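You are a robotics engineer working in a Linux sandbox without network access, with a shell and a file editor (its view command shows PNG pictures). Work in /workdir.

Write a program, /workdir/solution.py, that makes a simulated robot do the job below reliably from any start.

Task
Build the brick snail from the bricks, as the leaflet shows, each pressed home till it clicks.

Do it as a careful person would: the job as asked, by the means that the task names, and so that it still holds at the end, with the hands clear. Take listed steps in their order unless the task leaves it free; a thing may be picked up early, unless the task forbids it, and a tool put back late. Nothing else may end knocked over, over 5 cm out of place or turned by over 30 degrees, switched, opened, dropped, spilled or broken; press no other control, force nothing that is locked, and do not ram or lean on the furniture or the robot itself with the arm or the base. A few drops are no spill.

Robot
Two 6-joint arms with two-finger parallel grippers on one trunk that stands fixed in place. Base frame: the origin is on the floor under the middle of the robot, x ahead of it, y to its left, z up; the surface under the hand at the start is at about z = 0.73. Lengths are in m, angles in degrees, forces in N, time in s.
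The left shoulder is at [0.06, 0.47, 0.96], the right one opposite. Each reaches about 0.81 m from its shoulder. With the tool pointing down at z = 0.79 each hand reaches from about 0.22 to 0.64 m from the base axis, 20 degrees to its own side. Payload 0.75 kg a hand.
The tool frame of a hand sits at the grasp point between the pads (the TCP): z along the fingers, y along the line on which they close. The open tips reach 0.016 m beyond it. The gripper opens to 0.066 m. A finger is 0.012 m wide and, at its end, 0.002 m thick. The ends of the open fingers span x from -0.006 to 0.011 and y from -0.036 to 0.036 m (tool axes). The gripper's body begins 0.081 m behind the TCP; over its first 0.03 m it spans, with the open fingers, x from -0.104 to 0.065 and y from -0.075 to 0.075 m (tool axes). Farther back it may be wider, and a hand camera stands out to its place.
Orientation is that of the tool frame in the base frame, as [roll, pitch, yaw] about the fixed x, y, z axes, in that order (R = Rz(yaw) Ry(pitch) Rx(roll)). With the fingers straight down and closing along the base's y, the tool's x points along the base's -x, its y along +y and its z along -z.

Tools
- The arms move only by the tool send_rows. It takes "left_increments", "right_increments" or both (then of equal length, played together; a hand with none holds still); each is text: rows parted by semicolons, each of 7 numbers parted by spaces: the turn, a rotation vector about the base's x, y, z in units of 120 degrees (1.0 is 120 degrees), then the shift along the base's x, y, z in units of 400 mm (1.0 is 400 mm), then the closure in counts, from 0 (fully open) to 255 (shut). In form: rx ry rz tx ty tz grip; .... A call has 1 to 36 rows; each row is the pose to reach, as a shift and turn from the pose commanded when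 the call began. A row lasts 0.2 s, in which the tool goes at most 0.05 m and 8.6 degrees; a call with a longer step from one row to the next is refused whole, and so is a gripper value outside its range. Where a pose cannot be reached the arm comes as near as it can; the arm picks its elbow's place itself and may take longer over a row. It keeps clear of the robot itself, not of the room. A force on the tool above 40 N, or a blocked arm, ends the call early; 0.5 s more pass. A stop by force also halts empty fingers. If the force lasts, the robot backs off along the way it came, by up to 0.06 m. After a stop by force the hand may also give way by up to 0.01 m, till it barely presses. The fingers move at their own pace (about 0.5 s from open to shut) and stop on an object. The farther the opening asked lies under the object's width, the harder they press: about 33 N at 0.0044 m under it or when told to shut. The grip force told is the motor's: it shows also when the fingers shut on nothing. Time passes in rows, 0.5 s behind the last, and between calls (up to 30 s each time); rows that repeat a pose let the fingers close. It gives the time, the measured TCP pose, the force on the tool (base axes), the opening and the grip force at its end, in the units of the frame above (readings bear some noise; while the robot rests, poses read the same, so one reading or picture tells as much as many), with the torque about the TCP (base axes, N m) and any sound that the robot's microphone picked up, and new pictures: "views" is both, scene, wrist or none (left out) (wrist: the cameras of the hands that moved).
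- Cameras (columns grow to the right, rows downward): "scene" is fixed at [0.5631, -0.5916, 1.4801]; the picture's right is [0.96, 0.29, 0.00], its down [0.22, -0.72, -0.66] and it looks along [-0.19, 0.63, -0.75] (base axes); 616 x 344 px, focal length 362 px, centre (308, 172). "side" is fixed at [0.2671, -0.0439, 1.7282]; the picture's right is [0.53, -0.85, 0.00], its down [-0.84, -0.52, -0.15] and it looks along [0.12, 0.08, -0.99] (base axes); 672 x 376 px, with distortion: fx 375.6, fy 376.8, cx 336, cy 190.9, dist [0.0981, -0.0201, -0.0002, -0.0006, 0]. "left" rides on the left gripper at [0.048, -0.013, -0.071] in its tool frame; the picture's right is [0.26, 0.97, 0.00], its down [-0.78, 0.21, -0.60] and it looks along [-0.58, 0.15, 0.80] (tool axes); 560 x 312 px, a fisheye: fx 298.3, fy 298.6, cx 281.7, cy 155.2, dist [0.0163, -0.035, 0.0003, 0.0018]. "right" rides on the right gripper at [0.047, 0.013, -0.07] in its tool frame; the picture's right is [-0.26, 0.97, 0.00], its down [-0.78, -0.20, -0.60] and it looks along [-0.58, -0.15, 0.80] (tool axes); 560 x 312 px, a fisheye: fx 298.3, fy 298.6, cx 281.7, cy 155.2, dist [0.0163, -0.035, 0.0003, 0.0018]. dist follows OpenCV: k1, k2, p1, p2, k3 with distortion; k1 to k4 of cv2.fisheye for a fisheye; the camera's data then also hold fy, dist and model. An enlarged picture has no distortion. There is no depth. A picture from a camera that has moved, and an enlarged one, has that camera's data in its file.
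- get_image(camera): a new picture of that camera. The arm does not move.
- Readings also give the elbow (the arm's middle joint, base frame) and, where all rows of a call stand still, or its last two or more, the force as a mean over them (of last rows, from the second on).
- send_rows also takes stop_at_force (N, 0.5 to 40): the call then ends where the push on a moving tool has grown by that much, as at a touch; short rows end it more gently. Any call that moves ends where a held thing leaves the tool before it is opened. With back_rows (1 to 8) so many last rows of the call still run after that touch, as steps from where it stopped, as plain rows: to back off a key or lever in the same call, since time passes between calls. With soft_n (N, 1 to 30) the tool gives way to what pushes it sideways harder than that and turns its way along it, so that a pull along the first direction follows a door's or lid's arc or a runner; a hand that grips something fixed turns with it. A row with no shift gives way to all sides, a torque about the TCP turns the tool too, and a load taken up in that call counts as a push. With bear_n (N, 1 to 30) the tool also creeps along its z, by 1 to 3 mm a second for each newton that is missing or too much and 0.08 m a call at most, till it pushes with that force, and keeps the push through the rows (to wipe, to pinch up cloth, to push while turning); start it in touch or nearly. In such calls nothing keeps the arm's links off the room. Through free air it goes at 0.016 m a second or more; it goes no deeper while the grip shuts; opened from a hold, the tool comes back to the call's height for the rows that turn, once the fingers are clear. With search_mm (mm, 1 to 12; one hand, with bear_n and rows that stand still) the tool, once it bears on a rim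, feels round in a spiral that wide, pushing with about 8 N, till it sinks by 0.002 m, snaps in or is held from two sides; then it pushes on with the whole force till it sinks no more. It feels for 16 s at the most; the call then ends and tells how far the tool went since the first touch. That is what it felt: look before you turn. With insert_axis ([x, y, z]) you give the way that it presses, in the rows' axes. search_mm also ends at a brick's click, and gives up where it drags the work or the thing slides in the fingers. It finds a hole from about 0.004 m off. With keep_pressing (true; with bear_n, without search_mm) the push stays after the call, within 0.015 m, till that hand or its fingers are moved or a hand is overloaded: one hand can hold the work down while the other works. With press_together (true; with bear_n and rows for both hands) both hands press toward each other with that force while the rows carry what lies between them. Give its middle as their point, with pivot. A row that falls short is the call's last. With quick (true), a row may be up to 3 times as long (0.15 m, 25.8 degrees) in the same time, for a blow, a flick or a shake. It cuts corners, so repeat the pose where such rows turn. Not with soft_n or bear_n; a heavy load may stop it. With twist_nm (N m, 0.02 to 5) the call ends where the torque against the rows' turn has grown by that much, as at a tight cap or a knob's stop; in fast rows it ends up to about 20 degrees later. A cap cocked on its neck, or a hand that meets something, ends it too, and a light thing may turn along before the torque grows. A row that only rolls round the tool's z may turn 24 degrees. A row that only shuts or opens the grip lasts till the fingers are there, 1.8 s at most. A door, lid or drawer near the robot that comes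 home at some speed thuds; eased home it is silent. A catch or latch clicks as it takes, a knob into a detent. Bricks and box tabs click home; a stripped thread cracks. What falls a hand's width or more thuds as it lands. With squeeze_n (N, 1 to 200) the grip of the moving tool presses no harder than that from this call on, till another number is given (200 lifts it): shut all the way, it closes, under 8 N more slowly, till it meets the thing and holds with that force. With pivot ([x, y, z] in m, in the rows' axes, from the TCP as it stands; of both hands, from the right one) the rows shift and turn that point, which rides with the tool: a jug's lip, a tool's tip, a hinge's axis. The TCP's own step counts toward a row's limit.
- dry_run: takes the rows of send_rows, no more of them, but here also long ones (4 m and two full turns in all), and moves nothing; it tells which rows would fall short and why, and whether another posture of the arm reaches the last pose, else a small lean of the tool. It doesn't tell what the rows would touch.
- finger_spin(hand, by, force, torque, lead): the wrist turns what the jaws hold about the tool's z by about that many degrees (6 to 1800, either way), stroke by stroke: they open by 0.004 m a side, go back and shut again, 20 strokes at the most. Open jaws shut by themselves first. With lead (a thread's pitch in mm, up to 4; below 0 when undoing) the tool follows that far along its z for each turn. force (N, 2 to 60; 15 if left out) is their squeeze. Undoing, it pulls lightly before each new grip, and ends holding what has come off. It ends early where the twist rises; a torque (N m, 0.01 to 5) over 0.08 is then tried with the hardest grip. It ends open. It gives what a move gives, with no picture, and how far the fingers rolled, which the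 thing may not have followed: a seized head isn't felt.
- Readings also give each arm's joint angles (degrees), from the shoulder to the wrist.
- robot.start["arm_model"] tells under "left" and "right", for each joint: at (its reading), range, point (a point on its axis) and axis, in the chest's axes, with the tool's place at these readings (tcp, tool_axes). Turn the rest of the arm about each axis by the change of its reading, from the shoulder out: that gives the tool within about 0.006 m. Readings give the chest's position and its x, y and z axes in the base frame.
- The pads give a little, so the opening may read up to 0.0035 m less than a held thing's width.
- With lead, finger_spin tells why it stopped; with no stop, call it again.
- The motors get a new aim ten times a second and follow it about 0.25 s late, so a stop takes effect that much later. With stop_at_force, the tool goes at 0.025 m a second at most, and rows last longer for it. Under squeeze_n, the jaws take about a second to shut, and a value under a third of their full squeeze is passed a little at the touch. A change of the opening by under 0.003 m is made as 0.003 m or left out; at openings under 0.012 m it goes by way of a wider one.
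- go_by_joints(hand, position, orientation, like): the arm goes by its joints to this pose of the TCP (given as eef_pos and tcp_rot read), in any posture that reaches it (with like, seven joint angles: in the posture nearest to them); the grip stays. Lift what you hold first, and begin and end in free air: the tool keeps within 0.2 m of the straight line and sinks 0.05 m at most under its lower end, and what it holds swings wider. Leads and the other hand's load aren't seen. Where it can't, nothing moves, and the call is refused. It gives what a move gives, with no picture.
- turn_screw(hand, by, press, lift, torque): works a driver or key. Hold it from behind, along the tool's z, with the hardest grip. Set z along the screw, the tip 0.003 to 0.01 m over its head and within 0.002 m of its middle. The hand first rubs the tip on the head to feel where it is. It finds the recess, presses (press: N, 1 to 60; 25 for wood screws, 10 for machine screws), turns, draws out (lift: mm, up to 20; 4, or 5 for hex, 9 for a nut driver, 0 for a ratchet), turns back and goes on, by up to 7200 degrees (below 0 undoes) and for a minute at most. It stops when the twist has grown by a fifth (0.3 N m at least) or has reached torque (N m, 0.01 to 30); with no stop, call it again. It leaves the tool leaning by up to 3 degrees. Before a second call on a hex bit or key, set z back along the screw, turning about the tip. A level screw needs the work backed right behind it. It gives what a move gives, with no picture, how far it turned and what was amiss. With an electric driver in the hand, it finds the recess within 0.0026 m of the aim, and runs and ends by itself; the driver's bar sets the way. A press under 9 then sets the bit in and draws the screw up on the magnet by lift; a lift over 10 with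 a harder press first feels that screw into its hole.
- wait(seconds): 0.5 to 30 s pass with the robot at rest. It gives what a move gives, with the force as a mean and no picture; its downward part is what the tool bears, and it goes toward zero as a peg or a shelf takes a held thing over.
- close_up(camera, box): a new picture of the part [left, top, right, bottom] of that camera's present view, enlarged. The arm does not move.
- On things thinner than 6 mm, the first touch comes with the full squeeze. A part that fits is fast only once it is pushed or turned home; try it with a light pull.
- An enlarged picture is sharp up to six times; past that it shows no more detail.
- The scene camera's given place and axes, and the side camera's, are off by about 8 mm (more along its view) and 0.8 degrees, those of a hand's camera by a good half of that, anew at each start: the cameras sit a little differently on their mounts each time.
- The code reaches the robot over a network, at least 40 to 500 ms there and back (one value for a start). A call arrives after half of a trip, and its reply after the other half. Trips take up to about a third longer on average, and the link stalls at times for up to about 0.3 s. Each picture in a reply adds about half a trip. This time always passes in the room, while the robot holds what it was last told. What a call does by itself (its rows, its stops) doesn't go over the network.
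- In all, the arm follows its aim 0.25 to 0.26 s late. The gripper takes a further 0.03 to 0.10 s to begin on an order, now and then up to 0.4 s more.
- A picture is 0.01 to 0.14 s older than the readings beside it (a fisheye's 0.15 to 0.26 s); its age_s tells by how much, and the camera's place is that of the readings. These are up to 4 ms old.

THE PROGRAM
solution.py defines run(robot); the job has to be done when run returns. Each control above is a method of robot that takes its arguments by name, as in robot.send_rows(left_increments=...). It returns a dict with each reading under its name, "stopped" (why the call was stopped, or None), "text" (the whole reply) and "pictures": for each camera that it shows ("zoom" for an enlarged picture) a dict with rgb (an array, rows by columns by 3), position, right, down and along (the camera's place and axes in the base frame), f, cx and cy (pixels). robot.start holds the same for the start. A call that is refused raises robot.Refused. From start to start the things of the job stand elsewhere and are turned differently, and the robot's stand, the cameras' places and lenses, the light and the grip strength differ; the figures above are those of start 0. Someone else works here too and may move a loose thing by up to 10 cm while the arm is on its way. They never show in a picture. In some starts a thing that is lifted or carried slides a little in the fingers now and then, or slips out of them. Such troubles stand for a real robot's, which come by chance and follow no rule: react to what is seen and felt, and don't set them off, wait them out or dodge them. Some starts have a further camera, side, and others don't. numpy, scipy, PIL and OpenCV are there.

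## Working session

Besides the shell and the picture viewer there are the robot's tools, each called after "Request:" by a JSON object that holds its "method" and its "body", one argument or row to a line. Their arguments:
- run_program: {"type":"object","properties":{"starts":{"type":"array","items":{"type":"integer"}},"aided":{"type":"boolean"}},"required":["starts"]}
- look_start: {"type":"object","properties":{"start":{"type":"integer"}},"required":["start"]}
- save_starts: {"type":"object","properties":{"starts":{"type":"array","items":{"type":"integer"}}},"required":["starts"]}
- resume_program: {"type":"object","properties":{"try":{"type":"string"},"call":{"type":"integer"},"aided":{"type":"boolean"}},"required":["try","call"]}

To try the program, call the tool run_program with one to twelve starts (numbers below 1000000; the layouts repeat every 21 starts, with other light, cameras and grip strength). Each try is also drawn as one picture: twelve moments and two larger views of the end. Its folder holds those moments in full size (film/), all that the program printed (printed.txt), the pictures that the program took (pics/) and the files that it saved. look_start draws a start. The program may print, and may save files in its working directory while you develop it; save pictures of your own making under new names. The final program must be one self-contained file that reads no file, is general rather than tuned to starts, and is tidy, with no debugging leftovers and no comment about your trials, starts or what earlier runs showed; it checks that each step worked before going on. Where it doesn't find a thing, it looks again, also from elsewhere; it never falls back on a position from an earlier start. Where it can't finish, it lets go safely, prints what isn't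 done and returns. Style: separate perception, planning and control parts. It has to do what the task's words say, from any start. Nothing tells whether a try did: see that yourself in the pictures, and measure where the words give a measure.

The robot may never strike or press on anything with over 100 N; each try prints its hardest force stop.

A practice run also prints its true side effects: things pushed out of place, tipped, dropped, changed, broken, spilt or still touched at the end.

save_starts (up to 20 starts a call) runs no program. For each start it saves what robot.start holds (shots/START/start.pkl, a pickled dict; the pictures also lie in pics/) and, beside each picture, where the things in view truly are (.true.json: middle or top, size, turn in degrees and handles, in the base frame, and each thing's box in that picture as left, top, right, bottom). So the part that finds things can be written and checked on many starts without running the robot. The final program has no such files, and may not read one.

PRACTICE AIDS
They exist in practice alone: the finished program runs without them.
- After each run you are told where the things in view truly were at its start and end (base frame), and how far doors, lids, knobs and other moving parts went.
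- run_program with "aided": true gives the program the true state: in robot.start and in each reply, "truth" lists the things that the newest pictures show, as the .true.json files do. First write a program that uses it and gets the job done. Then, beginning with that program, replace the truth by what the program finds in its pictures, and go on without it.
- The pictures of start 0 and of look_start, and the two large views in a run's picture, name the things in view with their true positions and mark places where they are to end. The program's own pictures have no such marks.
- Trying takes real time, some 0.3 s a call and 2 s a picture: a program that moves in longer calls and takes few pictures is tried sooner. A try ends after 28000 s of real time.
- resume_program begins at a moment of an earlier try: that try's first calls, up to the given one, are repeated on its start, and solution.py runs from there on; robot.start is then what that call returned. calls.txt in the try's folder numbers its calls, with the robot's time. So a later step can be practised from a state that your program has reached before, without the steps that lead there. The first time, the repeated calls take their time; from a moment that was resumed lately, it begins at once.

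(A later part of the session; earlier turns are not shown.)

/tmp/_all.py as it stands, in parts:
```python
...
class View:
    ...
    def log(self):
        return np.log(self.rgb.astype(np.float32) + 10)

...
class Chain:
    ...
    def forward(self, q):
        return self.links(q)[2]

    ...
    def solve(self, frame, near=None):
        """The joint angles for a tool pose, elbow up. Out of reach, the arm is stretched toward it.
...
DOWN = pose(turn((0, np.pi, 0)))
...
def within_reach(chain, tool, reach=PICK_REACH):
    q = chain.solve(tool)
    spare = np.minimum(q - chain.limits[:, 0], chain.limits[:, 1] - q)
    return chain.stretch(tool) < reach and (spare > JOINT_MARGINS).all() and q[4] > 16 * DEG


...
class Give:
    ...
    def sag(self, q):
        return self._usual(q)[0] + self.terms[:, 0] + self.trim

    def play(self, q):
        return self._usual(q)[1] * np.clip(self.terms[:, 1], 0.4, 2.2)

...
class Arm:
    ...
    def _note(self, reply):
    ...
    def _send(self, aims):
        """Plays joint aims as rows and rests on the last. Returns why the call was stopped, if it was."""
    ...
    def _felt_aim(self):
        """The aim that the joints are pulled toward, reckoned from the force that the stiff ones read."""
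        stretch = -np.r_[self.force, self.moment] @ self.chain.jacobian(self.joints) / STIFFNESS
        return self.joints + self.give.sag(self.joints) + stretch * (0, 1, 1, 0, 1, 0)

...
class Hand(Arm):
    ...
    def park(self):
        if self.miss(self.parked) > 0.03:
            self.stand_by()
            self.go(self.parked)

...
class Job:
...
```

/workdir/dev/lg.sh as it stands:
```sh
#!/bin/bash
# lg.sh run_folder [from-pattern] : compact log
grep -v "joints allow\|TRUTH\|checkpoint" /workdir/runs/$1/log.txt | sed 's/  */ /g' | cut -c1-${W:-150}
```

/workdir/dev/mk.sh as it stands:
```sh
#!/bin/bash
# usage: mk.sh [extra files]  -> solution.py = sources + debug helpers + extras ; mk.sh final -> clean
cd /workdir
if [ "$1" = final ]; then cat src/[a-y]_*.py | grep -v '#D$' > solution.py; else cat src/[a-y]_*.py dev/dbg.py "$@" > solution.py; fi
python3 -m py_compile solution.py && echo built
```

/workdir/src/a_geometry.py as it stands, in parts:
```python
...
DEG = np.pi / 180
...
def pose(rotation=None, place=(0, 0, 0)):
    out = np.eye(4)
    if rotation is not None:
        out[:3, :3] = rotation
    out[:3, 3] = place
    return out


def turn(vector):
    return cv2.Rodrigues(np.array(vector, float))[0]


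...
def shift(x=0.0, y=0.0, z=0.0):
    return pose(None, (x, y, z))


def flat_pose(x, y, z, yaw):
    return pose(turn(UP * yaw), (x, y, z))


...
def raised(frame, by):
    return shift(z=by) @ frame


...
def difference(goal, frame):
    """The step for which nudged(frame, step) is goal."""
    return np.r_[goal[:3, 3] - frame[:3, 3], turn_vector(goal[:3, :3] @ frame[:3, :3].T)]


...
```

```bash
cd /workdir && W=170 dev/lg.sh 028_start3 | sed -n '646,765p' | grep -v "sight plate"
```

```text
 SET yellow 2x3 brick attempts 2 
 push 20 [5.81, -2.74, 23.86] sync [-0.175 0.633 1.698] xyz [501.136 269.7 801.201] w 0.0304
 SOUND heard: click
 push 23 [5.16, -2.64, 27.43] sync [-0.108 0.624 1.656] xyz [501.135 269.8 801.102] w 0.0304
 push 0 [-1.87, 0.65, -0.62] sync [-0.027 -0.354 0.058] xyz [500.445 269.604 801.18 ] w 0.0304
 go [ -1.3 0.9 -1.0 | 0.3 0.3 0.0] t 895 w 0.0393 [0.23, 0.37, -3.76] sync [0.538 0.142 0.387]
 pic 92 locate
 misfit yellow 2x3 brick 0.83 n285 [ 0.2 -0.1 0.5 | -0.5 -0.1 -0.0]
===== black round
PICK black round [0.262 0.324] 0.04 0.0316
 go [ 1.2 -0.5 -1.7 | 0.0 -0.1 -0.2] t 904 w 0.032 [1.32, -0.63, 2.39] sync [ 0.113 -0.123 0.078]
 sight round 1 rise 0 0.75 0.85 n77 [ 0.5 -3.7 0.3 | -0.3 -0.4 -5.3]
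 pic 93 locate
 go [ 0.6 -1.2 -2.3 | 0.1 -0.0 0.0] t 906 w 0.032 [0.75, -0.41, 2.39] sync [ 0.287 -0.268 0.075]
 sight round 1 rise 0 0.61 0.57 n77 [ -0.6 -0.5 0.7 | -0.3 -0.3 0.8]
 pic 94 locate
 go [ 1.6 -1.2 -0.8 | 0.0 -0.0 0.4] t 908 w 0.032 [0.85, -1.14, 2.48] sync [ 0.072 -0.399 0.386]
 go [ 1.7 -0.1 -2.4 | 0.2 0.1 -0.3] t 910 w 0.032 [3.0, -2.62, -4.32] sync [ 1.106 -0.196 1.073]
 go [ -0.1 0.1 -1.1 | 0.4 0.2 -0.4] t 911 w 0.032 [-2.79, 2.01, 2.42] sync [-0.142 -0.397 -0.792]
 go [ 1.1 -0.8 1.0 | 0.2 -0.1 -0.1] t 913 w 0.032 [0.76, -0.34, 2.49] sync [-0.386 -0.466 0.748]
 shut 0.0142 32.7
 go [ -1.8 1.9 -2.1 | 0.5 0.3 -0.1] t 916 w 0.0142 [-0.55, 0.32, -4.58] sync [ 0.558 0.233 -0.224]
 held 0.62 n52 [ -0.2 0.1 -0.6 | -0.1 -0.1 -0.0]
 go [ -2.7 1.0 2.6 | 0.2 0.1 -0.2] t 920 w 0.0142 [-6.26, 2.73, 0.22] sync [-1.475 0.365 -1.919]
 held 0.57 n54 [ -0.2 0.1 0.5 | -0.2 0.4 0.0]
 pic 95 site
 go [ -0.8 -0.2 0.7 | 0.1 0.2 -0.2] t 923 w 0.0142 [1.05, -0.37, 2.14] sync [-0.619 -0.196 0.582]
 held 0.60 n53 [ -0.1 0.0 0.3 | 0.2 0.3 0.0]
 pic 96 site
 REL [ -1.4 0.4 3.8 | 0.0 0.0 -0.2]
 go [ -0.2 1.8 0.8 | 0.1 0.3 0.1] t 928 w 0.0142 [8.66, -3.31, -1.93] sync [0.738 0.246 3.26 ]
 held 0.57 n54 [ -0.1 0.1 0.2 | -0.2 0.1 0.0]
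 pic 97 site
 REL [ 0.2 -2.8 7.0 | -0.7 0.1 0.1]
 go [ -2.3 1.0 0.0 | 0.4 0.4 -0.1] t 933 w 0.0142 [7.86, -3.27, -2.41] sync [0.645 0.471 3.033]
 held 0.60 n54 [ 0.1 -0.1 -0.3 | 0.2 -0.3 0.1]
 pic 98 site
 REL [ -0.2 0.8 3.9 | 0.4 -0.2 -0.0]
 push 2 [1.99, -0.55, 4.68] sync [-0.378 0.068 0.595] xyz [513.403 291.276 826.881] w 0.0142
 pic 99 site
 REL [ -0.3 1.2 3.3 | 0.3 -0.2 0.1]
 push 3.5 [0.59, -0.52, 7.74] sync [-0.28 0.12 0.453] xyz [513.255 291.422 826.704] w 0.0142
 pic 100 site
 REL [ -0.3 1.2 3.3 | 0.4 -0.2 -0.0]
 push 0 [3.06, -1.86, 0.49] sync [0.179 0.469 1.316] xyz [513.225 291.384 826.714] w 0.0142
 go [ 0.3 0.9 -1.6 | 0.2 0.4 0.1] t 944 w 0.0142 [7.9, -3.18, -2.39] sync [ 1.123 -0.113 3.261]
 held 0.61 n53 [ -0.1 0.1 0.1 | -0.1 -0.3 0.0]
 hang? 0.73 [ 6.2 3.6 11.9 | 0.1 -0.7 0.5]
 pic 101 site
 REL [ 0.1 0.7 3.3 | 0.1 -0.0 -0.0]
 push 2 [3.69, -1.91, 6.4] sync [-0.125 0.391 1.44 ] xyz [513.642 291.78 826.661] w 0.0145
 pic 102 site
 REL [ -0.3 0.2 3.1 | 0.0 0.0 -0.2]
 SET black round attempts 4 
 push 3.0 [1.89, 1.31, 8.09] sync [-0.179 0.22 0.725] xyz [513.432 292.023 826.555] w 0.0145
 push 4.2 [6.05, 0.56, 10.3] sync [0.021 0.668 1.753] xyz [513.333 292.23 826.552] w 0.0145
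 push 5.4 [4.76, 2.22, 12.47] sync [0.06 0.505 1.113] xyz [513.134 292.037 826.649] w 0.0145
 push 6.6000000000000005 [3.18, 3.04, 12.28] sync [-0.102 0.304 0.825] xyz [512.935 291.847 826.646] w 0.0145
 push 7.800000000000001 [5.2, 2.66, 14.5] sync [0. 0.574 1.049] xyz [512.034 289.674 826.643] w 0.0145
 push 9.0 [1.11, 4.35, 14.91] sync [-0.185 0.031 -0.08 ] xyz [510.135 286.714 826.631] w 0.0145
 push 10.200000000000001 [1.9, 4.82, 16.75] sync [-0.003 0.087 0.206] xyz [509.541 284.143 826.627] w 0.0145
 push 11.400000000000002 [1.92, 5.03, 16.97] sync [-0.22 0.21 0.173] xyz [507.737 281.183 826.616] w 0.0145
 push 12.600000000000001 [4.83, 4.2, 17.19] sync [-0.174 0.355 1.066] xyz [506.138 277.625 826.507] w 0.0145
 push 13.8 [7.16, 4.22, 20.81] sync [0.012 0.935 1.441] xyz [504.63 275.461 826.397] w 0.0145
 push 15.000000000000002 [6.54, 4.29, 21.32] sync [-0.018 0.817 1.314] xyz [503.423 272.499 826.193] w 0.0145
 push 0 [2.4, -1.02, -0.15] sync [0.055 0.214 0.915] xyz [502.525 271.905 826.286] w 0.0145
 go [ -4.0 2.1 -0.5 | 0.4 0.5 -0.2] t 972 w 0.0234 [-0.27, 0.27, -3.56] sync [0.062 0.883 0.051]
 pic 103 locate
 misfit black round 0.23 n77 [ 0.1 0.1 1.7 | -0.5 -0.1 0.0]
 go [ -3.5 1.4 -4.4 | 0.5 0.8 -0.1] t 979 w 0.0 [-1.24, 0.64, -3.1] sync [-0.071 0.56 -0.237]
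 pic 104 locate
 go [ -2.8 1.0 -0.5 | -0.2 -0.0 -0.2] t 981 w 0.0 [1.25, -0.67, 2.39] sync [-0.964 0.855 -0.147]
 go [ -0.4 0.2 -0.3 | 0.1 0.1 -0.1] t 983 w 0.0 [7.05, -2.74, -2.35] sync [0.792 0.62 2.396]
 go [ -1.5 -0.0 -1.4 | 0.1 0.2 -0.2] t 984 w 0.0 [-6.16, 2.59, 0.99] sync [-0.864 0.048 -2.137]
 go [ -0.4 1.1 -0.3 | 0.3 0.2 -0.1] t 986 w 0.0 [7.78, -3.26, -2.62] sync [0.808 0.204 2.849]
 go [ 0.1 0.9 0.6 | -0.1 0.2 -0.1] t 988 w 0.0 [-6.4, 2.43, 0.74] sync [-0.952 -0.252 -1.903]
 go [ 1.2 1.4 1.7 | -0.0 -0.2 -0.1] t 989 w 0.0 [1.96, -0.2, 4.42] sync [-0.491 0.005 0.683]
 push 3.0 [1.19, 1.14, 8.27] sync [-0.155 0.064 0.253] xyz [504.281 272.829 834.779] w 0.0
 push 4.2 [-1.23, 0.62, 8.18] sync [-0.219 -0.239 0.102] xyz [498.473 262.367 833.578] w 0.0
 push 5.4 [0.63, -0.25, 1.67] sync [-0.663 -0.2 0.406] xyz [490.241 254.289 827.393] w 0.0
 push 6.6000000000000005 [0.88, -0.35, 2.01] sync [-0.447 -0.486 0.434] xyz [481.736 244.811 819.824] w 0.0
 push 7.800000000000001 [2.62, 1.86, 9.19] sync [-0.18 -0.017 0.412] xyz [478.567 242.021 815.643] w 0.0
 push 9.0 [-0.68, 5.12, 15.57] sync [-0.138 -0.235 -0.515] xyz [477.789 240.032 815.74 ] w 0.0
 push 10.200000000000001 [2.02, 4.14, 17.33] sync [-0.065 0.192 -0.039] xyz [477.106 238.05 815.737] w 0.0
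 push 11.400000000000002 [2.49, 4.5, 18.27] sync [-0.039 0.153 0.054] xyz [476.432 235.268 815.638] w 0.0
 SOUND heard: pop
 push 12.600000000000001 [0.43, 6.27, 18.62] sync [-0.159 -0.19 -0.413] xyz [475.66 232.486 815.636] w 0.0
 push 0 [-5.94, 2.82, -0.14] sync [-0.13 -1.256 -1.07 ] xyz [476.381 232.073 817.822] w 0.0
 go [ -0.1 0.6 -1.9 | 0.4 0.3 -0.2] t 1008 w 0.0 [0.06, -0.15, -3.55] sync [ 0.862 -0.091 0.469]
 TOP heard: pop
 go [ 0.1 0.0 1.2 | -0.3 -0.6 0.2] t 1014 w 0.0139 [1.28, -0.64, 2.42] sync [-1.079 0.546 -0.38 ]
 pic 105 locate
 go [ 1.3 0.3 1.9 | -0.0 -0.9 0.1] t 1017 w 0.0139 [-4.73, 2.47, 1.11] sync [-1.322 0.466 -2.232]
 go [ -1.8 0.7 -0.2 | 0.1 -0.2 0.2] t 1018 w 0.0139 [6.47, -3.62, -2.92] sync [0.463 0.822 1.898]
 go [ 0.7 1.0 -1.1 | 0.1 -0.3 0.1] t 1020 w 0.0139 [-6.42, 3.1, 0.48] sync [-0.954 -0.022 -2.642]
 go [ 1.9 0.1 0.8 | -0.2 -0.6 0.1] t 1022 w 0.0139 [-1.61, 1.67, 4.82] sync [-0.554 -0.085 -0.898]
 SOUND heard: click
 push 20 [3.74, -1.83, 31.89] sync [0.275 1.503 0.305] xyz [489.427 237.47 814.423] w 0.0139
 push 0 [1.33, -0.77, 2.58] sync [ 0.247 0.366 -0.074] xyz [489.837 236.986 814.443] w 0.0142
 go [ 0.4 0.8 -0.4 | -0.1 -0.3 0.0] t 1028 w 0.0139 [-0.02, 0.12, -3.63] sync [ 0.365 0.494 -0.478]
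 MEND heard: click
 pic 106 locate
```

```bash
cd /workdir && W=130 dev/lg.sh 028_start3 | sed -n '852,892p' | grep -v "sight plate\|pic \| go " | sed 's/sync \[[^]]*\]//'; echo; W=130 dev/lg.sh 028_start0 | sed -n '812,852p;985,1020p' | grep -v "sight plate\|pic \| go " | sed 's/sync \[[^]]*\]//'; grep -i -A12 "side effect" runs/028_start0/printed.txt | head -30
```

```text
 held 0.65 n52 [ 0.2 0.2 -0.9 | -0.5 -0.7 0.0]
 held 0.67 n52 [ -0.2 0.1 0.7 | 0.5 1.1 0.0]
 held 0.65 n52 [ -0.0 -0.1 -0.1 | 0.1 -0.6 0.0]
 REL [ -1.2 -0.9 3.5 | -0.0 0.0 0.2]
 held 0.63 n51 [ -0.0 -0.0 0.1 | 0.0 0.2 0.0]
 REL [ 0.2 -1.4 4.2 | 0.0 0.0 -0.2]
 held 0.62 n52 [ -0.0 -0.1 -0.0 | 0.2 -0.1 -0.0]
 REL [ -0.6 -0.1 3.4 | -0.1 0.1 0.0]
 push 2 [6.3, -3.66, 9.06]  xyz [475.143 222.272 824.846] w 0.0145
 REL [ -0.1 0.5 2.9 | 0.1 0.1 0.1]
 SET black round attempts 3 
 push 3.0 [2.01, 1.03, 8.25]  xyz [473.668 222.21 824.889] w 0.0145
 push 4.2 [6.73, -0.74, 10.93]  xyz [473.568 222.309 824.892] w 0.0145
 push 5.4 [5.22, 0.83, 11.2]  xyz [473.571 222.41 824.996] w 0.0145
 push 6.6000000000000005 [6.43, 1.0, 13.46]  xyz [473.186 222.104 824.802] w 0.0145
 push 7.800000000000001 [5.59, 1.82, 15.18]  xyz [472.996 221.807 824.807] w 0.0145
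 push 9.0 [6.65, 0.83, 15.32]  xyz [472.058 220.095 824.912] w 0.0145
 push 10.200000000000001 [6.22, 1.7, 16.6]  xyz [470.531 217.876 824.917] w 0.0145
 push 11.400000000000002 [6.18, 2.59, 18.32]  xyz [469.306 215.567 824.923] w 0.0145
 push 12.600000000000001 [5.92, 2.93, 18.12]  xyz [467.713 212.451 824.931] w 0.0145
 push 13.8 [7.17, 2.57, 19.51]  xyz [466.382 210.146 825.133] w 0.0145
 push 15.000000000000002 [7.17, 3.27, 21.92]  xyz [464.964 207.73 825.136] w 0.0145
 push 0 [1.67, -1.36, -1.05]  xyz [463.745 208.197 824.731] w 0.0145

 held 0.64 n51 [ 0.1 0.0 -0.1 | -0.0 0.2 0.0]
 held 0.63 n51 [ -0.0 -0.1 0.1 | 0.2 0.1 -0.0]
 REL [ -1.0 2.3 3.7 | 0.3 0.2 -0.0]
 held 0.65 n51 [ -0.0 0.0 0.1 | -0.0 0.2 0.0]
 REL [ 0.3 1.7 4.4 | -0.0 -0.2 0.1]
 held 0.62 n51 [ -0.1 -0.0 0.1 | 0.2 -0.0 -0.0]
 REL [ 0.2 0.4 3.6 | -0.0 -0.0 0.1]
 push 2 [2.41, 1.88, 4.7]  xyz [ 466.041 -250.375 824.181] w 0.0145
 REL [ 0.4 -1.1 2.4 | -0.3 -0.1 0.2]
 SET black round attempts 3 
 push 3.0 [4.55, 0.37, 7.69]  xyz [ 465.598 -250.603 823.732] w 0.0145
 push 4.2 [5.93, -0.32, 9.9]  xyz [ 464.564 -250.248 823.776] w 0.0145
 push 5.4 [4.52, -1.08, 11.07]  xyz [ 463.534 -249.987 823.712] w 0.0145
 push 6.6000000000000005 [5.51, -1.26, 12.55]  xyz [ 463.195 -249.73 823.661] w 0.0145
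 push 7.800000000000001 [4.27, -1.66, 12.36]  xyz [ 461.692 -248.381 823.706] w 0.0145
 push 9.0 [5.93, -1.67, 14.51]  xyz [ 460.314 -246.259 823.585] w 0.0145
 push 10.200000000000001 [5.36, -2.68, 16.17]  xyz [ 458.22 -243.659 823.761] w 0.0145
 push 11.400000000000002 [4.48, -2.95, 15.92]  xyz [ 456.632 -241.126 823.718] w 0.0145
 push 12.600000000000001 [5.38, -3.63, 17.59]  xyz [ 454.43 -238.421 823.681] w 0.0145
 push 13.8 [6.02, -3.9, 18.79]  xyz [ 452.313 -236.429 823.144] w 0.0145
 push 15.000000000000002 [5.69, -4.54, 19.45]  xyz [ 450.104 -234.294 823.171] w 0.0145
 push 0 [2.89, 1.04, -1.64]  xyz [ 449.001 -233.778 822.749] w 0.0145
 misfit black round 0.25 n66 [ -0.1 -0.1 -0.6 | 0.2 -1.1 0.0]
 held 0.69 n51 [ 0.1 -0.4 -0.2 | -0.1 0.9 0.0]
 held 0.65 n51 [ 0.1 -0.0 -0.2 | 0.1 -0.1 -0.0]
 held 0.57 n51 [ -0.0 -0.0 0.1 | -0.0 0.4 0.0]
 REL [ 0.7 -0.9 2.7 | -0.3 -0.0 0.0]
 push 2 [-0.75, -0.41, 7.14]  xyz [ 468.899 -226.592 824.77 ] w 0.0145
 REL [ 0.6 -0.7 2.6 | -0.3 -0.1 0.0]
 SET black round attempts 1 
 push 3.0 [2.34, -0.59, 9.3]  xyz [ 468.835 -226.83 824.597] w 0.0145
 push 4.2 [0.46, -3.47, 10.01]  xyz [ 468.904 -227.059 824.64 ] w 0.0145
 push 5.4 [3.28, -1.53, 12.99]  xyz [ 468.96 -227.082 824.573] w 0.0145
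 push 6.6000000000000005 [0.78, -4.0, 11.39]  xyz [ 468.749 -226.836 824.645] w 0.0145
 push 7.800000000000001 [3.39, -2.14, 12.3]  xyz [ 466.974 -223.89 824.53 ] w 0.0145
 push 9.0 [5.07, -2.51, 16.53]  xyz [ 466.362 -222.747 824.403] w 0.0145
 push 10.200000000000001 [3.01, -4.28, 16.35]  xyz [ 465.07 -220.281 824.556] w 0.0145
 push 11.400000000000002 [4.49, -3.4, 16.68]  xyz [ 463.413 -216.95 824.648] w 0.0145
 push 12.600000000000001 [1.24, -5.62, 16.88]  xyz [ 462.202 -214.804 824.511] w 0.0145
 push 13.8 [3.07, -4.57, 18.84]  xyz [ 460.215 -212.259 824.367] w 0.0145
 SOUND heard: pop
 push 15.000000000000002 [3.25, -4.65, 18.1]  xyz [ 450.661 -203.19 818.607] w 0.0145
 SOUND heard: thud, thud, thud
 push 0 [-1.67, -0.48, -1.41]  xyz [ 449.67 -201.981 818.405] w 0.0145
SETBACK the green 2x12 plate is not where it was seen
```

```bash
cd /workdir && cat src/b_shapes.py | sed -n 1,147p
```

```text
# ======================================================================================
# The parts. A part's frame is in the middle of its underside, x along it, z up.
# ======================================================================================

PITCH = 16 * MM
BRICK_HEIGHT = 19.2 * MM
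PLATE_HEIGHT = 6.4 * MM
STUD_HEIGHT = 4.4 * MM
STUD_OUTER = 4.6 * MM
STUD_INNER = 2.95 * MM
SLOPE_LIP = 7.4 * MM
SEAM = 0.2 * MM
BEVEL = 0.15 * MM


class Shape:
    """A convex body with hollow studs on top, and points along the edges that show."""

    def __init__(self, corners, studs=(), spacing=2.5 * MM, rim_points=12):
        self.corners = np.array(corners, float)
        self.studs = np.array(studs, float).reshape(-1, 3)
        self.planes = self._planes()
        rows = self._body_edges(spacing) + self._stud_edges(rim_points)
        self.point, self.along, self.face_a, self.face_b, self.polarity = map(np.array, zip(*rows))
        self.on_stud = self.polarity != 0
        # Creases too blunt to show count only where they form the outline.
        self.sharp = self.on_stud | ((self.face_a * self.face_b).sum(1) < 0.8)

    def _planes(self):
        planes = []
        for plane in ConvexHull(self.corners).equations:
            if not any(np.allclose(plane, other, atol=1e-6) for other in planes):
                planes.append(plane)
        return np.array(planes)

    def _body_edges(self, spacing):
        on_plane = np.abs(self.corners @ self.planes[:, :3].T + self.planes[:, 3]) < 1e-6
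        rows = []
        for i, j in itertools.combinations(range(len(self.corners)), 2):
            faces = self.planes[on_plane[i] & on_plane[j], :3]
            if len(faces) == 2:
                start, span = self.corners[i], self.corners[j] - self.corners[i]
                count = max(1, round(norm(span) / spacing))
                rows += [(start + span * (k + 0.5) / count, unit(span), *faces, 0) for k in range(count)]
        return rows

    def _stud_edges(self, count):
        """A stud's rim is lighter than its hole and than the ground round it."""
        rows = []
        for stud, k in itertools.product(self.studs, range(count)):
            angle = 2 * np.pi * (k + 0.5) / count
            outward = np.array([np.cos(angle), np.sin(angle), 0])
            rows.append((stud + STUD_INNER * outward, np.cross(UP, outward), UP, UP, 1))
            rows.append((stud + STUD_OUTER * outward, np.cross(UP, outward), UP, UP, -1))
        return rows

    def facing(self, eye):
        """Which edge points face an eye at this place, given in the shape's frame."""
        sight = eye - self.point
        a, b = (sight * self.face_a).sum(1) > 0, (sight * self.face_b).sum(1) > 0
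        return np.where(self.sharp, a | b, a ^ b)

    def hides(self, eye, points, margin=0.0):
        """Which points lie behind the body as seen from the eye; all in the shape's frame."""
        gap = self.planes[:, :3] @ eye + self.planes[:, 3] - margin
        rate = (points - eye) @ self.planes[:, :3].T
        reach = -gap / np.where(np.abs(rate) < 1e-12, 1e-12, rate)
        enters = np.where(rate < 0, reach, 0).max(1)
        leaves = np.where(rate >= 0, reach, 1).min(1)
        return enters < np.minimum(leaves, 1)


class Kind(Shape):
    """One kind of part. Turned by a multiple of `symmetry` about z it looks the same."""

    def __init__(self, form, columns, rows=2, height=BRICK_HEIGHT):
        self.form, self.columns, self.height = form, columns, height
        self.half = np.array([columns, rows]) * PITCH / 2 - SEAM
        x, y = self.half
        grid = [(PITCH * (i - (columns - 1) / 2), PITCH * (j - (rows - 1) / 2), height + STUD_HEIGHT)
                for i in range(columns) for j in range(rows)]
        self.sockets = np.array(grid) * (1, 1, 0)
        corners = box_corners((-x, -y, 0), (x, y, height))
        self.symmetry = np.pi / 2 if columns == rows else np.pi
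        if form == "slope":
            outline = [(x, 0), (-x, 0), (-x, height), (0, height), (x, SLOPE_LIP)]
            corners = [(u, side, z) for u, z in outline for side in (-y, y)]
            grid = [stud for stud in grid if stud[0] < 0]
            self.symmetry = 2 * np.pi
        elif form == "round":
            angles = np.arange(20) * np.pi / 10
            corners = [((x - BEVEL) * np.cos(a), (x - BEVEL) * np.sin(a), z) for a in angles for z in (0, height)]
            self.symmetry = 0
        super().__init__(corners, grid, rim_points=8 if form == "plate" else 16)
        self.alone = [(self, np.eye(4))]

    def twins(self, steps=12):
        """The turns that leave the part looking the same."""
        return [flat_pose(0, 0, 0, yaw) for yaw in np.arange(0, 2 * np.pi - 1e-6, self.symmetry or 2 * np.pi / steps)]


PLATE = Kind("plate", 12, 6, PLATE_HEIGHT)
TWO, THREE, FOUR = Kind("brick", 2), Kind("brick", 3), Kind("brick", 4)
SLOPE = Kind("slope", 2)
ROUND = Kind("round", 1, 1)


@dataclass(eq=False)
class Piece:
    colour: str
    kind: Kind
    pose: np.ndarray

    def matches(self, other):
        return self.colour == other.colour and self.kind is other.kind

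    def __str__(self):
        size = "" if self.kind is ROUND else f"2x{self.kind.columns} "
        return f"{self.colour} {size}{self.kind.form}"


def seat(colour, kind, layer, column, row=2.5, yaw=0.0):
    """A brick's place in the plate's frame; `column` is the first one that it covers."""
    x, y = (column + (kind.columns - 1) / 2 - 5.5) * PITCH, (row - 2.5) * PITCH
    return Piece(colour, kind, flat_pose(x, y, PLATE_HEIGHT + layer * BRICK_HEIGHT, yaw))


# The leaflet's steps 2 to 7, one to a line. Step 1 is the bare plate.
LEAFLET = [
    seat("yellow", FOUR, 0, 7), seat("yellow", FOUR, 0, 3), seat("yellow", SLOPE, 0, 1, yaw=np.pi),
    seat("red", THREE, 1, 2), seat("white", THREE, 1, 5), seat("yellow", TWO, 1, 9),
    seat("blue", FOUR, 2, 4), seat("white", TWO, 2, 2),
    seat("red", SLOPE, 3, 2, yaw=np.pi), seat("white", TWO, 3, 4), seat("red", SLOPE, 3, 6),
    seat("yellow", THREE, 2, 9),
    seat("black", ROUND, 3, 11, row=2), seat("black", ROUND, 3, 11, row=3),
]
HEAD = LEAFLET[11]


def footing(place):
    """The middle of the studs that a brick of the leaflet stands on, in the plate's frame."""
    studs = np.concatenate([PLATE.studs] + [apply(other.pose, other.kind.studs) for other in LEAFLET])
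    sockets = apply(place.pose, place.kind.sockets)
    filled = np.linalg.norm(sockets[:, None] + UP * STUD_HEIGHT - studs, axis=2).min(1) < 1 * MM
    return sockets[filled].mean(0)
```

```bash
cd /workdir && ls runs | tr '\n' ' ' | cut -c1-3000; echo; grep -l "pop" runs/*/log.txt | tr '\n' ' '
```

```text
002_start0 003_start7 004_start8 005_start8 006_start8 007_start13 007_start3 007_start8 008_start13 009_start3 010_start12 010_start13 011_start12 011_start8 012_start12 012_start8 013_start8 014_start0 014_start1 014_start13 014_start16 014_start17 014_start2 014_start7 014_start9 016_start0 016_start1 017_start8 018_start8 018_start9 019_start12 019_start13 019_start3 020_start12 021_start12 021_start3 022_start12 022_start13 022_start3 022_start9 023_start13 024_start13 025_start13 026_start10 026_start12 026_start3 026_start4 026_start6 026_start9 027_start42 027_start43 027_start45 027_start46 027_start47 027_start48 027_start50 027_start52 027_start53 027_start54 027_start56 027_start57 028_start0 028_start1 028_start10 028_start3 028_start4 028_start6 

runs/012_start12/log.txt runs/017_start8/log.txt runs/019_start12/log.txt runs/019_start3/log.txt runs/022_start13/log.txt runs/028_start0/log.txt runs/028_start1/log.txt runs/028_start3/log.txt 
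```

```bash
cd /workdir && for r in 022_start12 022_start13 022_start3 022_start9 025_start13 026_start9 026_start12; do echo "### $r"; grep -v "joints allow\|TRUTH\|checkpoint" runs/$r/log.txt | awk '/===== black/{f=1} f' | grep "=====\|REL\|push\|SOUND\|SET \|TOP\|MEND" | sed 's/  */ /g; s/sync \[[^]]*\]//' | cut -c1-100 | awk '{ if ($1=="push") printf "p%.1f(z%s) ", $2, $(NF-2); else if ($1=="REL") {gsub(/\|.*/,""); printf "\n%s ", $0} else printf "<%s> ", $0 } END{print ""}' | cut -c1-260 | head -24; done
```

```text
### 022_start12

### 022_start13
<===== black round> <RELAY black round [0.55 0.13] left 0.23 0.0316 lean [-0.168 -0.045]> 
 REL [ -0.8 2.5 3.7  
 REL [ -1.1 0.7 3.7  p2.0(z825.154]) p3.5(z825.154]) p5.0(z825.054]) 
 REL [ -1.3 0.7 3.6  
 REL [ -0.9 0.7 3.4  p2.0(z824.773]) p3.5(z824.676]) < SOUND heard: pop> p5.0(z824.565]) 
 REL [ -0.1 -0.1 3.2  p6.5(z]) 
 REL [ 0.7 -0.3 2.9  
 REL [ -0.3 0.5 3.0  p2.0(z824.473]) p3.5(z824.472]) p5.0(z824.363]) 
 REL [ -0.0 0.4 2.8  p6.5(z824.094]) 
 REL [ 0.6 0.3 2.7  p8.0(z820.826]) 
 REL [ -1.9 4.0 5.2  
 REL [ -1.4 0.6 4.6  p2.0(z825.868]) p3.5(z825.967]) p5.0(z825.781]) 
 REL [ -0.5 0.5 4.8  
 REL [ -1.0 0.3 4.5  p2.0(z825.508]) p3.5(z825.407]) p5.0(z825.221]) 
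 REL [ -0.0 -0.3 4.2  
 REL [ -0.3 -0.2 4.1  p2.0(z824.916]) p3.5(z824.607]) p5.0(z824.021]) 
 REL [ 4.7 0.3 3.0  
 REL [ -1.1 0.4 4.9  p2.0(z826.132]) p3.5(z]) p5.0(z825.251]) 
 REL [ 1.7 -1.0 4.5  
 REL [ 0.8 0.4 4.3  p2.0(z824.906]) p3.5(z824.238]) p5.0(z823.655]) 
 REL [ 6.4 -0.9 3.1  
 REL [ -0.7 -0.1 4.9  p2.0(z825.583]) p3.5(z825.583]) p5.0(z825.575]) 
 REL [ -1.0 0.1 5.0  
 REL [ -0.4 1.9 4.9  
### 022_start3

### 022_start9

### 025_start13

### 026_start9
<===== black round> 
 REL [ 0.2 1.1 5.7  p2.0(z]) 
 REL [ 1.8 0.4 4.1  p3.5(z823.983]) 
 REL [ 1.8 0.5 4.1  p0.0(z823.882]) 
 REL [ -0.6 -0.5 4.0  p2.0(z823.928]) 
 REL [ 0.5 -1.1 3.9  p3.5(z823.916]) 
 REL [ 0.5 -1.1 3.9  p0.0(z823.919]) 
 REL [ 0.0 0.9 4.2  p2.0(z824.026]) 
 REL [ 1.2 0.2 4.0  p3.5(z823.901]) 
 REL [ 1.2 0.2 4.0  p0.0(z823.902]) 
 REL [ -1.1 -0.3 3.9  p2.0(z823.833]) 
 REL [ -0.4 -0.9 3.9  p3.5(z823.815]) 
 REL [ -0.4 -1.0 3.8  p0.0(z823.801]) 
 REL [ -1.2 -0.3 2.7  p2.0(z820.447]) 
 REL [ 0.1 0.1 1.6  < SET black round attempts 5 > < SOUND heard: click> p3.0(z820.744]) p0.0(z]) <===== black round> <RELAY black round [0.625 0.3 ] left 0.18 0.0316 lean [-0.168 -0.045]> 
 REL [ -0.2 1.4 4.7  
 REL [ 0.1 0.7 4.2  p2.0(z827.372]) 
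 REL [ 0.5 1.4 4.4  p3.5(z]) 
 REL [ 0.6 1.4 4.4  p0.0(z827.417]) 
 REL [ 0.4 -0.4 2.7  p2.0(z826.068]) 
 REL [ 0.1 0.1 2.7  < SET black round attempts 3 > p3.0(z825.246]) p4.2(z824.138]) < SOUND heard: click> p5.4(z823.145]) p0.0(z823.136]) p12.6(z816.837]) p15.3(z816.836]) p18.0(z816.835]) p0.0(z]) 
### 026_start12
<===== black round> 
 REL [ -1.3 -1.5 4.2  
 REL [ -0.2 1.0 3.5  p2.0(z823.843]) 
 REL [ -0.4 0.8 3.4  p3.5(z823.923]) 
 REL [ -0.3 0.8 3.4  p0.0(z823.886]) 
 REL [ -0.4 0.7 4.0  p2.0(z824.249]) 
 REL [ -0.4 0.7 3.5  p3.5(z823.895]) 
 REL [ -0.1 0.8 3.4  p0.0(z823.689]) 
 REL [ -0.1 0.8 3.4  p2.0(z823.702]) 
 REL [ 0.3 0.9 3.5  p3.5(z823.703]) 
 REL [ 0.3 0.9 3.5  p0.0(z823.712]) 
 REL [ -0.3 -0.2 3.1  p2.0(z822.695]) 
 REL [ 0.4 -0.1 2.6  < SET black round attempts 5 > p3.0(z822.306]) p4.2(z821.821]) p5.4(z820.828]) < SOUND heard: click> p6.6(z819.652]) p0.0(z820.252]) <===== black round> <RELAY black round [0.575 0.186] left 0.16 0.0316 lean [-0.168 -0.045]> 
 REL [ -1.4 -1.2 4.7  
 REL [ -0.3 -0.7 3.4  p2.0(z823.521]) 
 REL [ 0.5 -0.3 2.3  < SET black round attempts 2 > p3.0(z]) p4.2(z821.217]) < SOUND heard: click> p5.4(z820.234]) p0.0(z820.135]) p12.6(z815.007]) p15.3(z815.015]) p18.0(z815.023]) p0.0(z815.045]) 
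```

```bash
cd /workdir && cat src/a_geometry.py | sed -n 1,107p && cat > dev/e_body.py <<'EOF'


def run(robot):
    job=Job(robot);hand=job.hands[1];chain=hand.chain
    def jump(frame):
        rpy=Rotation.from_matrix(frame[:3,:3]).as_euler('xyz',degrees=True)
        r=robot.go_by_joints(hand='right',position=frame[:3,3].tolist(),orientation=rpy.tolist())
        hand._note(r);hand.aim=chain.solve(frame);log(r['text'][:900])
        log('aim-q',(hand.aim-hand.joints)/DEG,'sag',hand.give.sag(hand.joints)/DEG,'play',hand.give.play(hand.joints)/DEG,'felt',(hand._felt_aim()-hand.aim)/DEG)
    job.hands[0].park()
    for f in (hand.ready,raised(hand.ready,0.03),hand.ready,shift(0.15,0.1,-0.05)@hand.ready,shift(0.15,0.1,-0.045)@hand.ready,shift(0.0,0.15,-0.05)@hand.ready):
        jump(f)
        for d in (1,-1,1):
            hand._send([hand.aim+d*np.array([2,2,2,3,3,3])*DEG])
            log('   ',d,(hand.aim-hand.joints)/DEG)
    out=[];first=True
    here=chain.forward(hand.aim)
    for y,z,lean,yaw in itertools.product((-0.3,-0.1,0.05,0.16),(0.757,0.81,0.86),(0,25),range(0,360,40)):
        def at(x):
            b=np.arctan2(y+0.47,x-0.06)
            return flat_pose(x,y,z,b)@pose(turn((0,-lean*DEG,0)))@flat_pose(0,0,0,yaw*DEG)@DOWN
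        xs=np.arange(0.33,0.16,-0.006)
        if not within_reach(chain,at(0.30)): continue
        first_pose=at(xs[0]);qs=np.linspace(hand.aim,chain.solve(raised(first_pose,0.05)),5)[1:]
        frames=[chain.forward(q) for q in qs]+[at(x) for x in xs]
        rows=';'.join(' '.join('%.6f'%v for v in np.r_[s[3:]/(120*DEG),s[:3]/0.4])+' 0' for s in (difference(f,here) for f in frames))
        try: r=robot.dry_run(right_increments=rows)
        except robot.Refused as e: log('refused',e);continue
        if first: log(r['text']);first=False
        out.append((y,z,lean,yaw,frames,r['text']))
    pickle.dump(out,open('body.pkl','wb'))
EOF
dev/mk.sh dev/e_body.py
```

```text
"""Builds the brick snail of the leaflet with two soft arms, guided by the hand cameras."""
import copy
import itertools
from collections import namedtuple
from dataclasses import dataclass
from functools import cached_property

import cv2
import numpy as np
from scipy.optimize import linear_sum_assignment
from scipy.spatial import ConvexHull
from scipy.spatial.transform import Rotation

cv2.setNumThreads(1)

# ======================================================================================
# Geometry. Poses are 4x4 matrices; lengths are in metres, angles in radians.
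# ======================================================================================

MM = 0.001
DEG = np.pi / 180
UP = np.array([0.0, 0.0, 1.0])
TABLE = 0.73


def pose(rotation=None, place=(0, 0, 0)):
    out = np.eye(4)
    if rotation is not None:
        out[:3, :3] = rotation
    out[:3, 3] = place
    return out


def turn(vector):
    return cv2.Rodrigues(np.array(vector, float))[0]


def turn_vector(rotation):
    return Rotation.from_matrix(rotation[:3, :3]).as_rotvec()


def shift(x=0.0, y=0.0, z=0.0):
    return pose(None, (x, y, z))


def flat_pose(x, y, z, yaw):
    return pose(turn(UP * yaw), (x, y, z))


def levelled(frame, z=TABLE):
    return flat_pose(frame[0, 3], frame[1, 3], z, yaw_of(frame))


def raised(frame, by):
    return shift(z=by) @ frame


def inverse(frame):
    rotation = frame[:3, :3].T
    return pose(rotation, -rotation @ frame[:3, 3])


def apply(frame, points):
    return np.asarray(points) @ frame[:3, :3].T + frame[:3, 3]


def nudged(frame, step):
    """The frame after a shift and a turn about its own origin, both in the outer axes."""
    return pose(turn(step[3:]) @ frame[:3, :3], frame[:3, 3] + step[:3])


def difference(goal, frame):
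    """The step for which nudged(frame, step) is goal."""
    return np.r_[goal[:3, 3] - frame[:3, 3], turn_vector(goal[:3, :3] @ frame[:3, :3].T)]


def yaw_of(frame):
    return np.arctan2(frame[1, 0] - frame[0, 1], frame[0, 0] + frame[1, 1])


def tilt_of(frame):
    return np.arccos(np.clip(frame[2, 2], -1, 1))


def apart(a, b):
    """The level distance between two poses."""
    return norm(a[:2, 3] - b[:2, 3])


def wrap(angle, period=2 * np.pi):
    return (angle + period / 2) % period - period / 2


def norm(vector):
    return float(np.linalg.norm(vector))


def unit(vectors):
    return vectors / (np.linalg.norm(vectors, axis=-1, keepdims=True) + 1e-12)


def covariance(across, upward, tilt, yaw):
    return np.diag(np.array([across, across, upward, tilt, tilt, yaw]) ** 2)


def box_corners(low, high):
    return np.array(list(itertools.product(*zip(low, high))), float)
built
```

Request:
{"method": "run_program", "body": {
  "starts": [4],
  "aided": true
}}

```text
start 4: the program ran to its end; ended at 79 s after 152 calls; force stops 0; side effects: none; picture: runs/029_start4/film.png
truly, at the start (base frame, m): green base plate middle [0.376, 0.054, 0.735], turned -174.0 degrees; yellow two-by-two sloped brick middle [0.56, -0.191, 0.742], turned 169.0 degrees; yellow two-by-four brick middle [0.285, 0.218, 0.742], turned -114.0 degrees; yellow two-by-four brick middle [0.467, -0.167, 0.742], turned -63.0 degrees; red two-by-three brick middle [0.436, 0.179, 0.742], turned 162.0 degrees; white two-by-three brick middle [0.469, -0.379, 0.742], turned -157.0 degrees; yellow two-by-two brick middle [0.401, 0.256, 0.742], turned -135.0 degrees; white two-by-two brick middle [0.475, -0.057, 0.742], turned 38.0 degrees; blue two-by-four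 brick middle [0.528, -0.289, 0.742], turned 101.0 degrees; red two-by-two sloped brick middle [0.299, -0.051, 0.742], turned 9.0 degrees; white two-by-two brick middle [0.429, -0.317, 0.742], turned -57.0 degrees; red two-by-two sloped brick middle [0.59, 0.178, 0.742], turned -174.0 degrees; yellow two-by-three brick middle [0.537, 0.017, 0.742], turned 61.0 degrees; black round brick middle [0.357, -0.068, 0.742], turned -45.0 degrees; black round brick middle [0.389, -0.128, 0.742], turned 82.0 degrees; sticker middle [0.431, 0.375, 0.805], turned -90.0 degrees
truly, at the end (base frame, m): green base plate middle [0.376, 0.054, 0.735], turned -174.0 degrees; yellow two-by-two sloped brick middle [0.56, -0.191, 0.742], turned 169.0 degrees; yellow two-by-four brick middle [0.285, 0.218, 0.742], turned -114.0 degrees; yellow two-by-four brick middle [0.467, -0.167, 0.742], turned -63.0 degrees; red two-by-three brick middle [0.436, 0.179, 0.742], turned 162.0 degrees; white two-by-three brick middle [0.469, -0.379, 0.742], turned -157.0 degrees; yellow two-by-two brick middle [0.401, 0.256, 0.742], turned -135.0 degrees; white two-by-two brick middle [0.475, -0.057, 0.742], turned 38.0 degrees; blue two-by-four brick middle [0.528, -0.289, 0.742], turned 101.0 degrees; red two-by-two sloped brick middle [0.299, -0.051, 0.742], turned 9.0 degrees; white two-by-two brick middle [0.429, -0.317, 0.742], turned -57.0 degrees; red two-by-two sloped brick middle [0.59, 0.178, 0.742], turned -174.0 degrees; yellow two-by-three brick middle [0.537, 0.017, 0.742], turned 61.0 degrees; black round brick middle [0.357, -0.068, 0.742], turned -45.0 degrees; black round brick middle [0.389, -0.128, 0.742], turned 82.0 degrees; gift box front wall middle [0.276, 0.68, 0.731], turned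 to 0.0 degrees (shut 90.0, open 0.0)
truly, parts that move: gift box front wall turns from 90 (shut) to 0 (open) degrees: 0 at the start, 0 to 0 on the way, 0 at the end
```

```bash
cd /workdir && cut -c1-260 runs/029_start4/log.txt | grep -v "^right_\|^left_\|^chest\|^time" | head -70
```

```text
      go [   1.5   -2.6   -1.1 | -0.0  -0.1  -0.1] t 3 w 0.0659 [4.31, -1.1, 0.98] sync [0.889 0.023 0.98 ]
      go [  -0.1   -5.9   -2.2 | -0.4   0.4  -0.1] t 7 w 0.0659 [-1.37, -2.76, -1.19] sync [-0.281  0.263 -1.109]
aim-q [-0.351 -0.776 -0.098  0.112 -0.069 -0.18 ] sag [ 0.    -0.732 -0.31   0.     0.     0.   ] play [0.12  0.497 0.293 0.1   0.16  0.1  ] felt [ 0.351  0.085  0.197 -0.112  1.01   0.18 ]
    1 [ 0.125 -0.127  0.002  0.165  0.088  0.087]
    -1 [-0.125 -0.966 -0.724 -0.037  0.062 -0.11 ]
    1 [ 0.075 -0.146 -0.062  0.157  0.174  0.043]
aim-q [-0.013 -0.763 -0.953 -0.436  0.171 -0.132] sag [ 0.   -0.73 -0.31  0.    0.    0.  ] play [0.12  0.496 0.293 0.1   0.16  0.1  ] felt [ 0.013 -0.074  0.508  0.436  0.227  0.132]
    1 [ 0.112 -0.146  0.122  0.193 -0.008  0.363]
    -1 [-0.148 -0.712 -0.686  0.048 -0.347  0.049]
    1 [ 0.093 -0.223 -0.172  0.122 -0.131  0.066]
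aim-q [-0.239 -0.871  0.003 -0.036 -0.249 -0.327] sag [ 0.    -0.733 -0.31   0.     0.     0.   ] play [0.12  0.498 0.294 0.1   0.16  0.1  ] felt [0.239 0.12  0.005 0.036 1.161 0.327]
    1 [ 0.407  0.094 -0.042  0.228 -0.005  0.345]
    -1 [ 0.004 -0.515 -0.995  0.041 -0.236 -0.202]
    1 [ 0.248  0.531 -0.602  0.296  0.411  0.281]
aim-q [ 0.128 -0.06  -0.96  -0.117 -0.114  0.273] sag [ 0.    -1.194 -0.31   0.     0.     0.   ] play [0.12  0.733 0.411 0.1   0.16  0.1  ] felt [-0.128 -1.187  0.192  0.117 -1.502 -0.273]
    1 [-0.018  0.044 -0.417  0.112  0.468  0.154]
    -1 [-0.031 -1.228 -1.094 -0.27  -0.261 -0.117]
    1 [ 0.011 -0.031 -0.519  0.079  0.111  0.107]
aim-q [-0.064 -1.628 -0.798 -0.225 -0.286 -0.467] sag [ 0.    -1.208 -0.31   0.     0.     0.   ] play [0.12  0.739 0.415 0.1   0.16  0.1  ] felt [0.064 0.152 0.322 0.225 0.457 0.467]
    1 [ 0.017 -0.069 -0.207  0.156  0.362  0.328]
    -1 [-0.051 -1.367 -1.137  0.086  0.22  -0.165]
    1 [-0.178 -0.107 -0.389  0.258 -0.016 -0.176]
aim-q [ 0.296 -1.267  0.06  -0.476 -0.255  0.518] sag [ 0.    -0.919 -0.31   0.     0.     0.   ] play [0.12  0.593 0.341 0.1   0.16  0.1  ] felt [-0.296  0.355  0.134  0.476  1.721 -0.518]
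    1 [ 0.006 -0.124  0.009  0.429  0.056 -0.042]
    -1 [-0.012 -1.037 -0.748 -0.175 -0.429 -0.012]
    1 [ 0.065  0.162 -0.055  0.134  0.099  0.224]
right hand would fall short: row 21, 22, 23, 24, 25, 26, 27, 28, 29, 30, 31, 32, 33 (row 21: the arm would meet the robot's body; short by 0.007 m and 1.0 degrees; no clear posture reaches the last pose from here)
```

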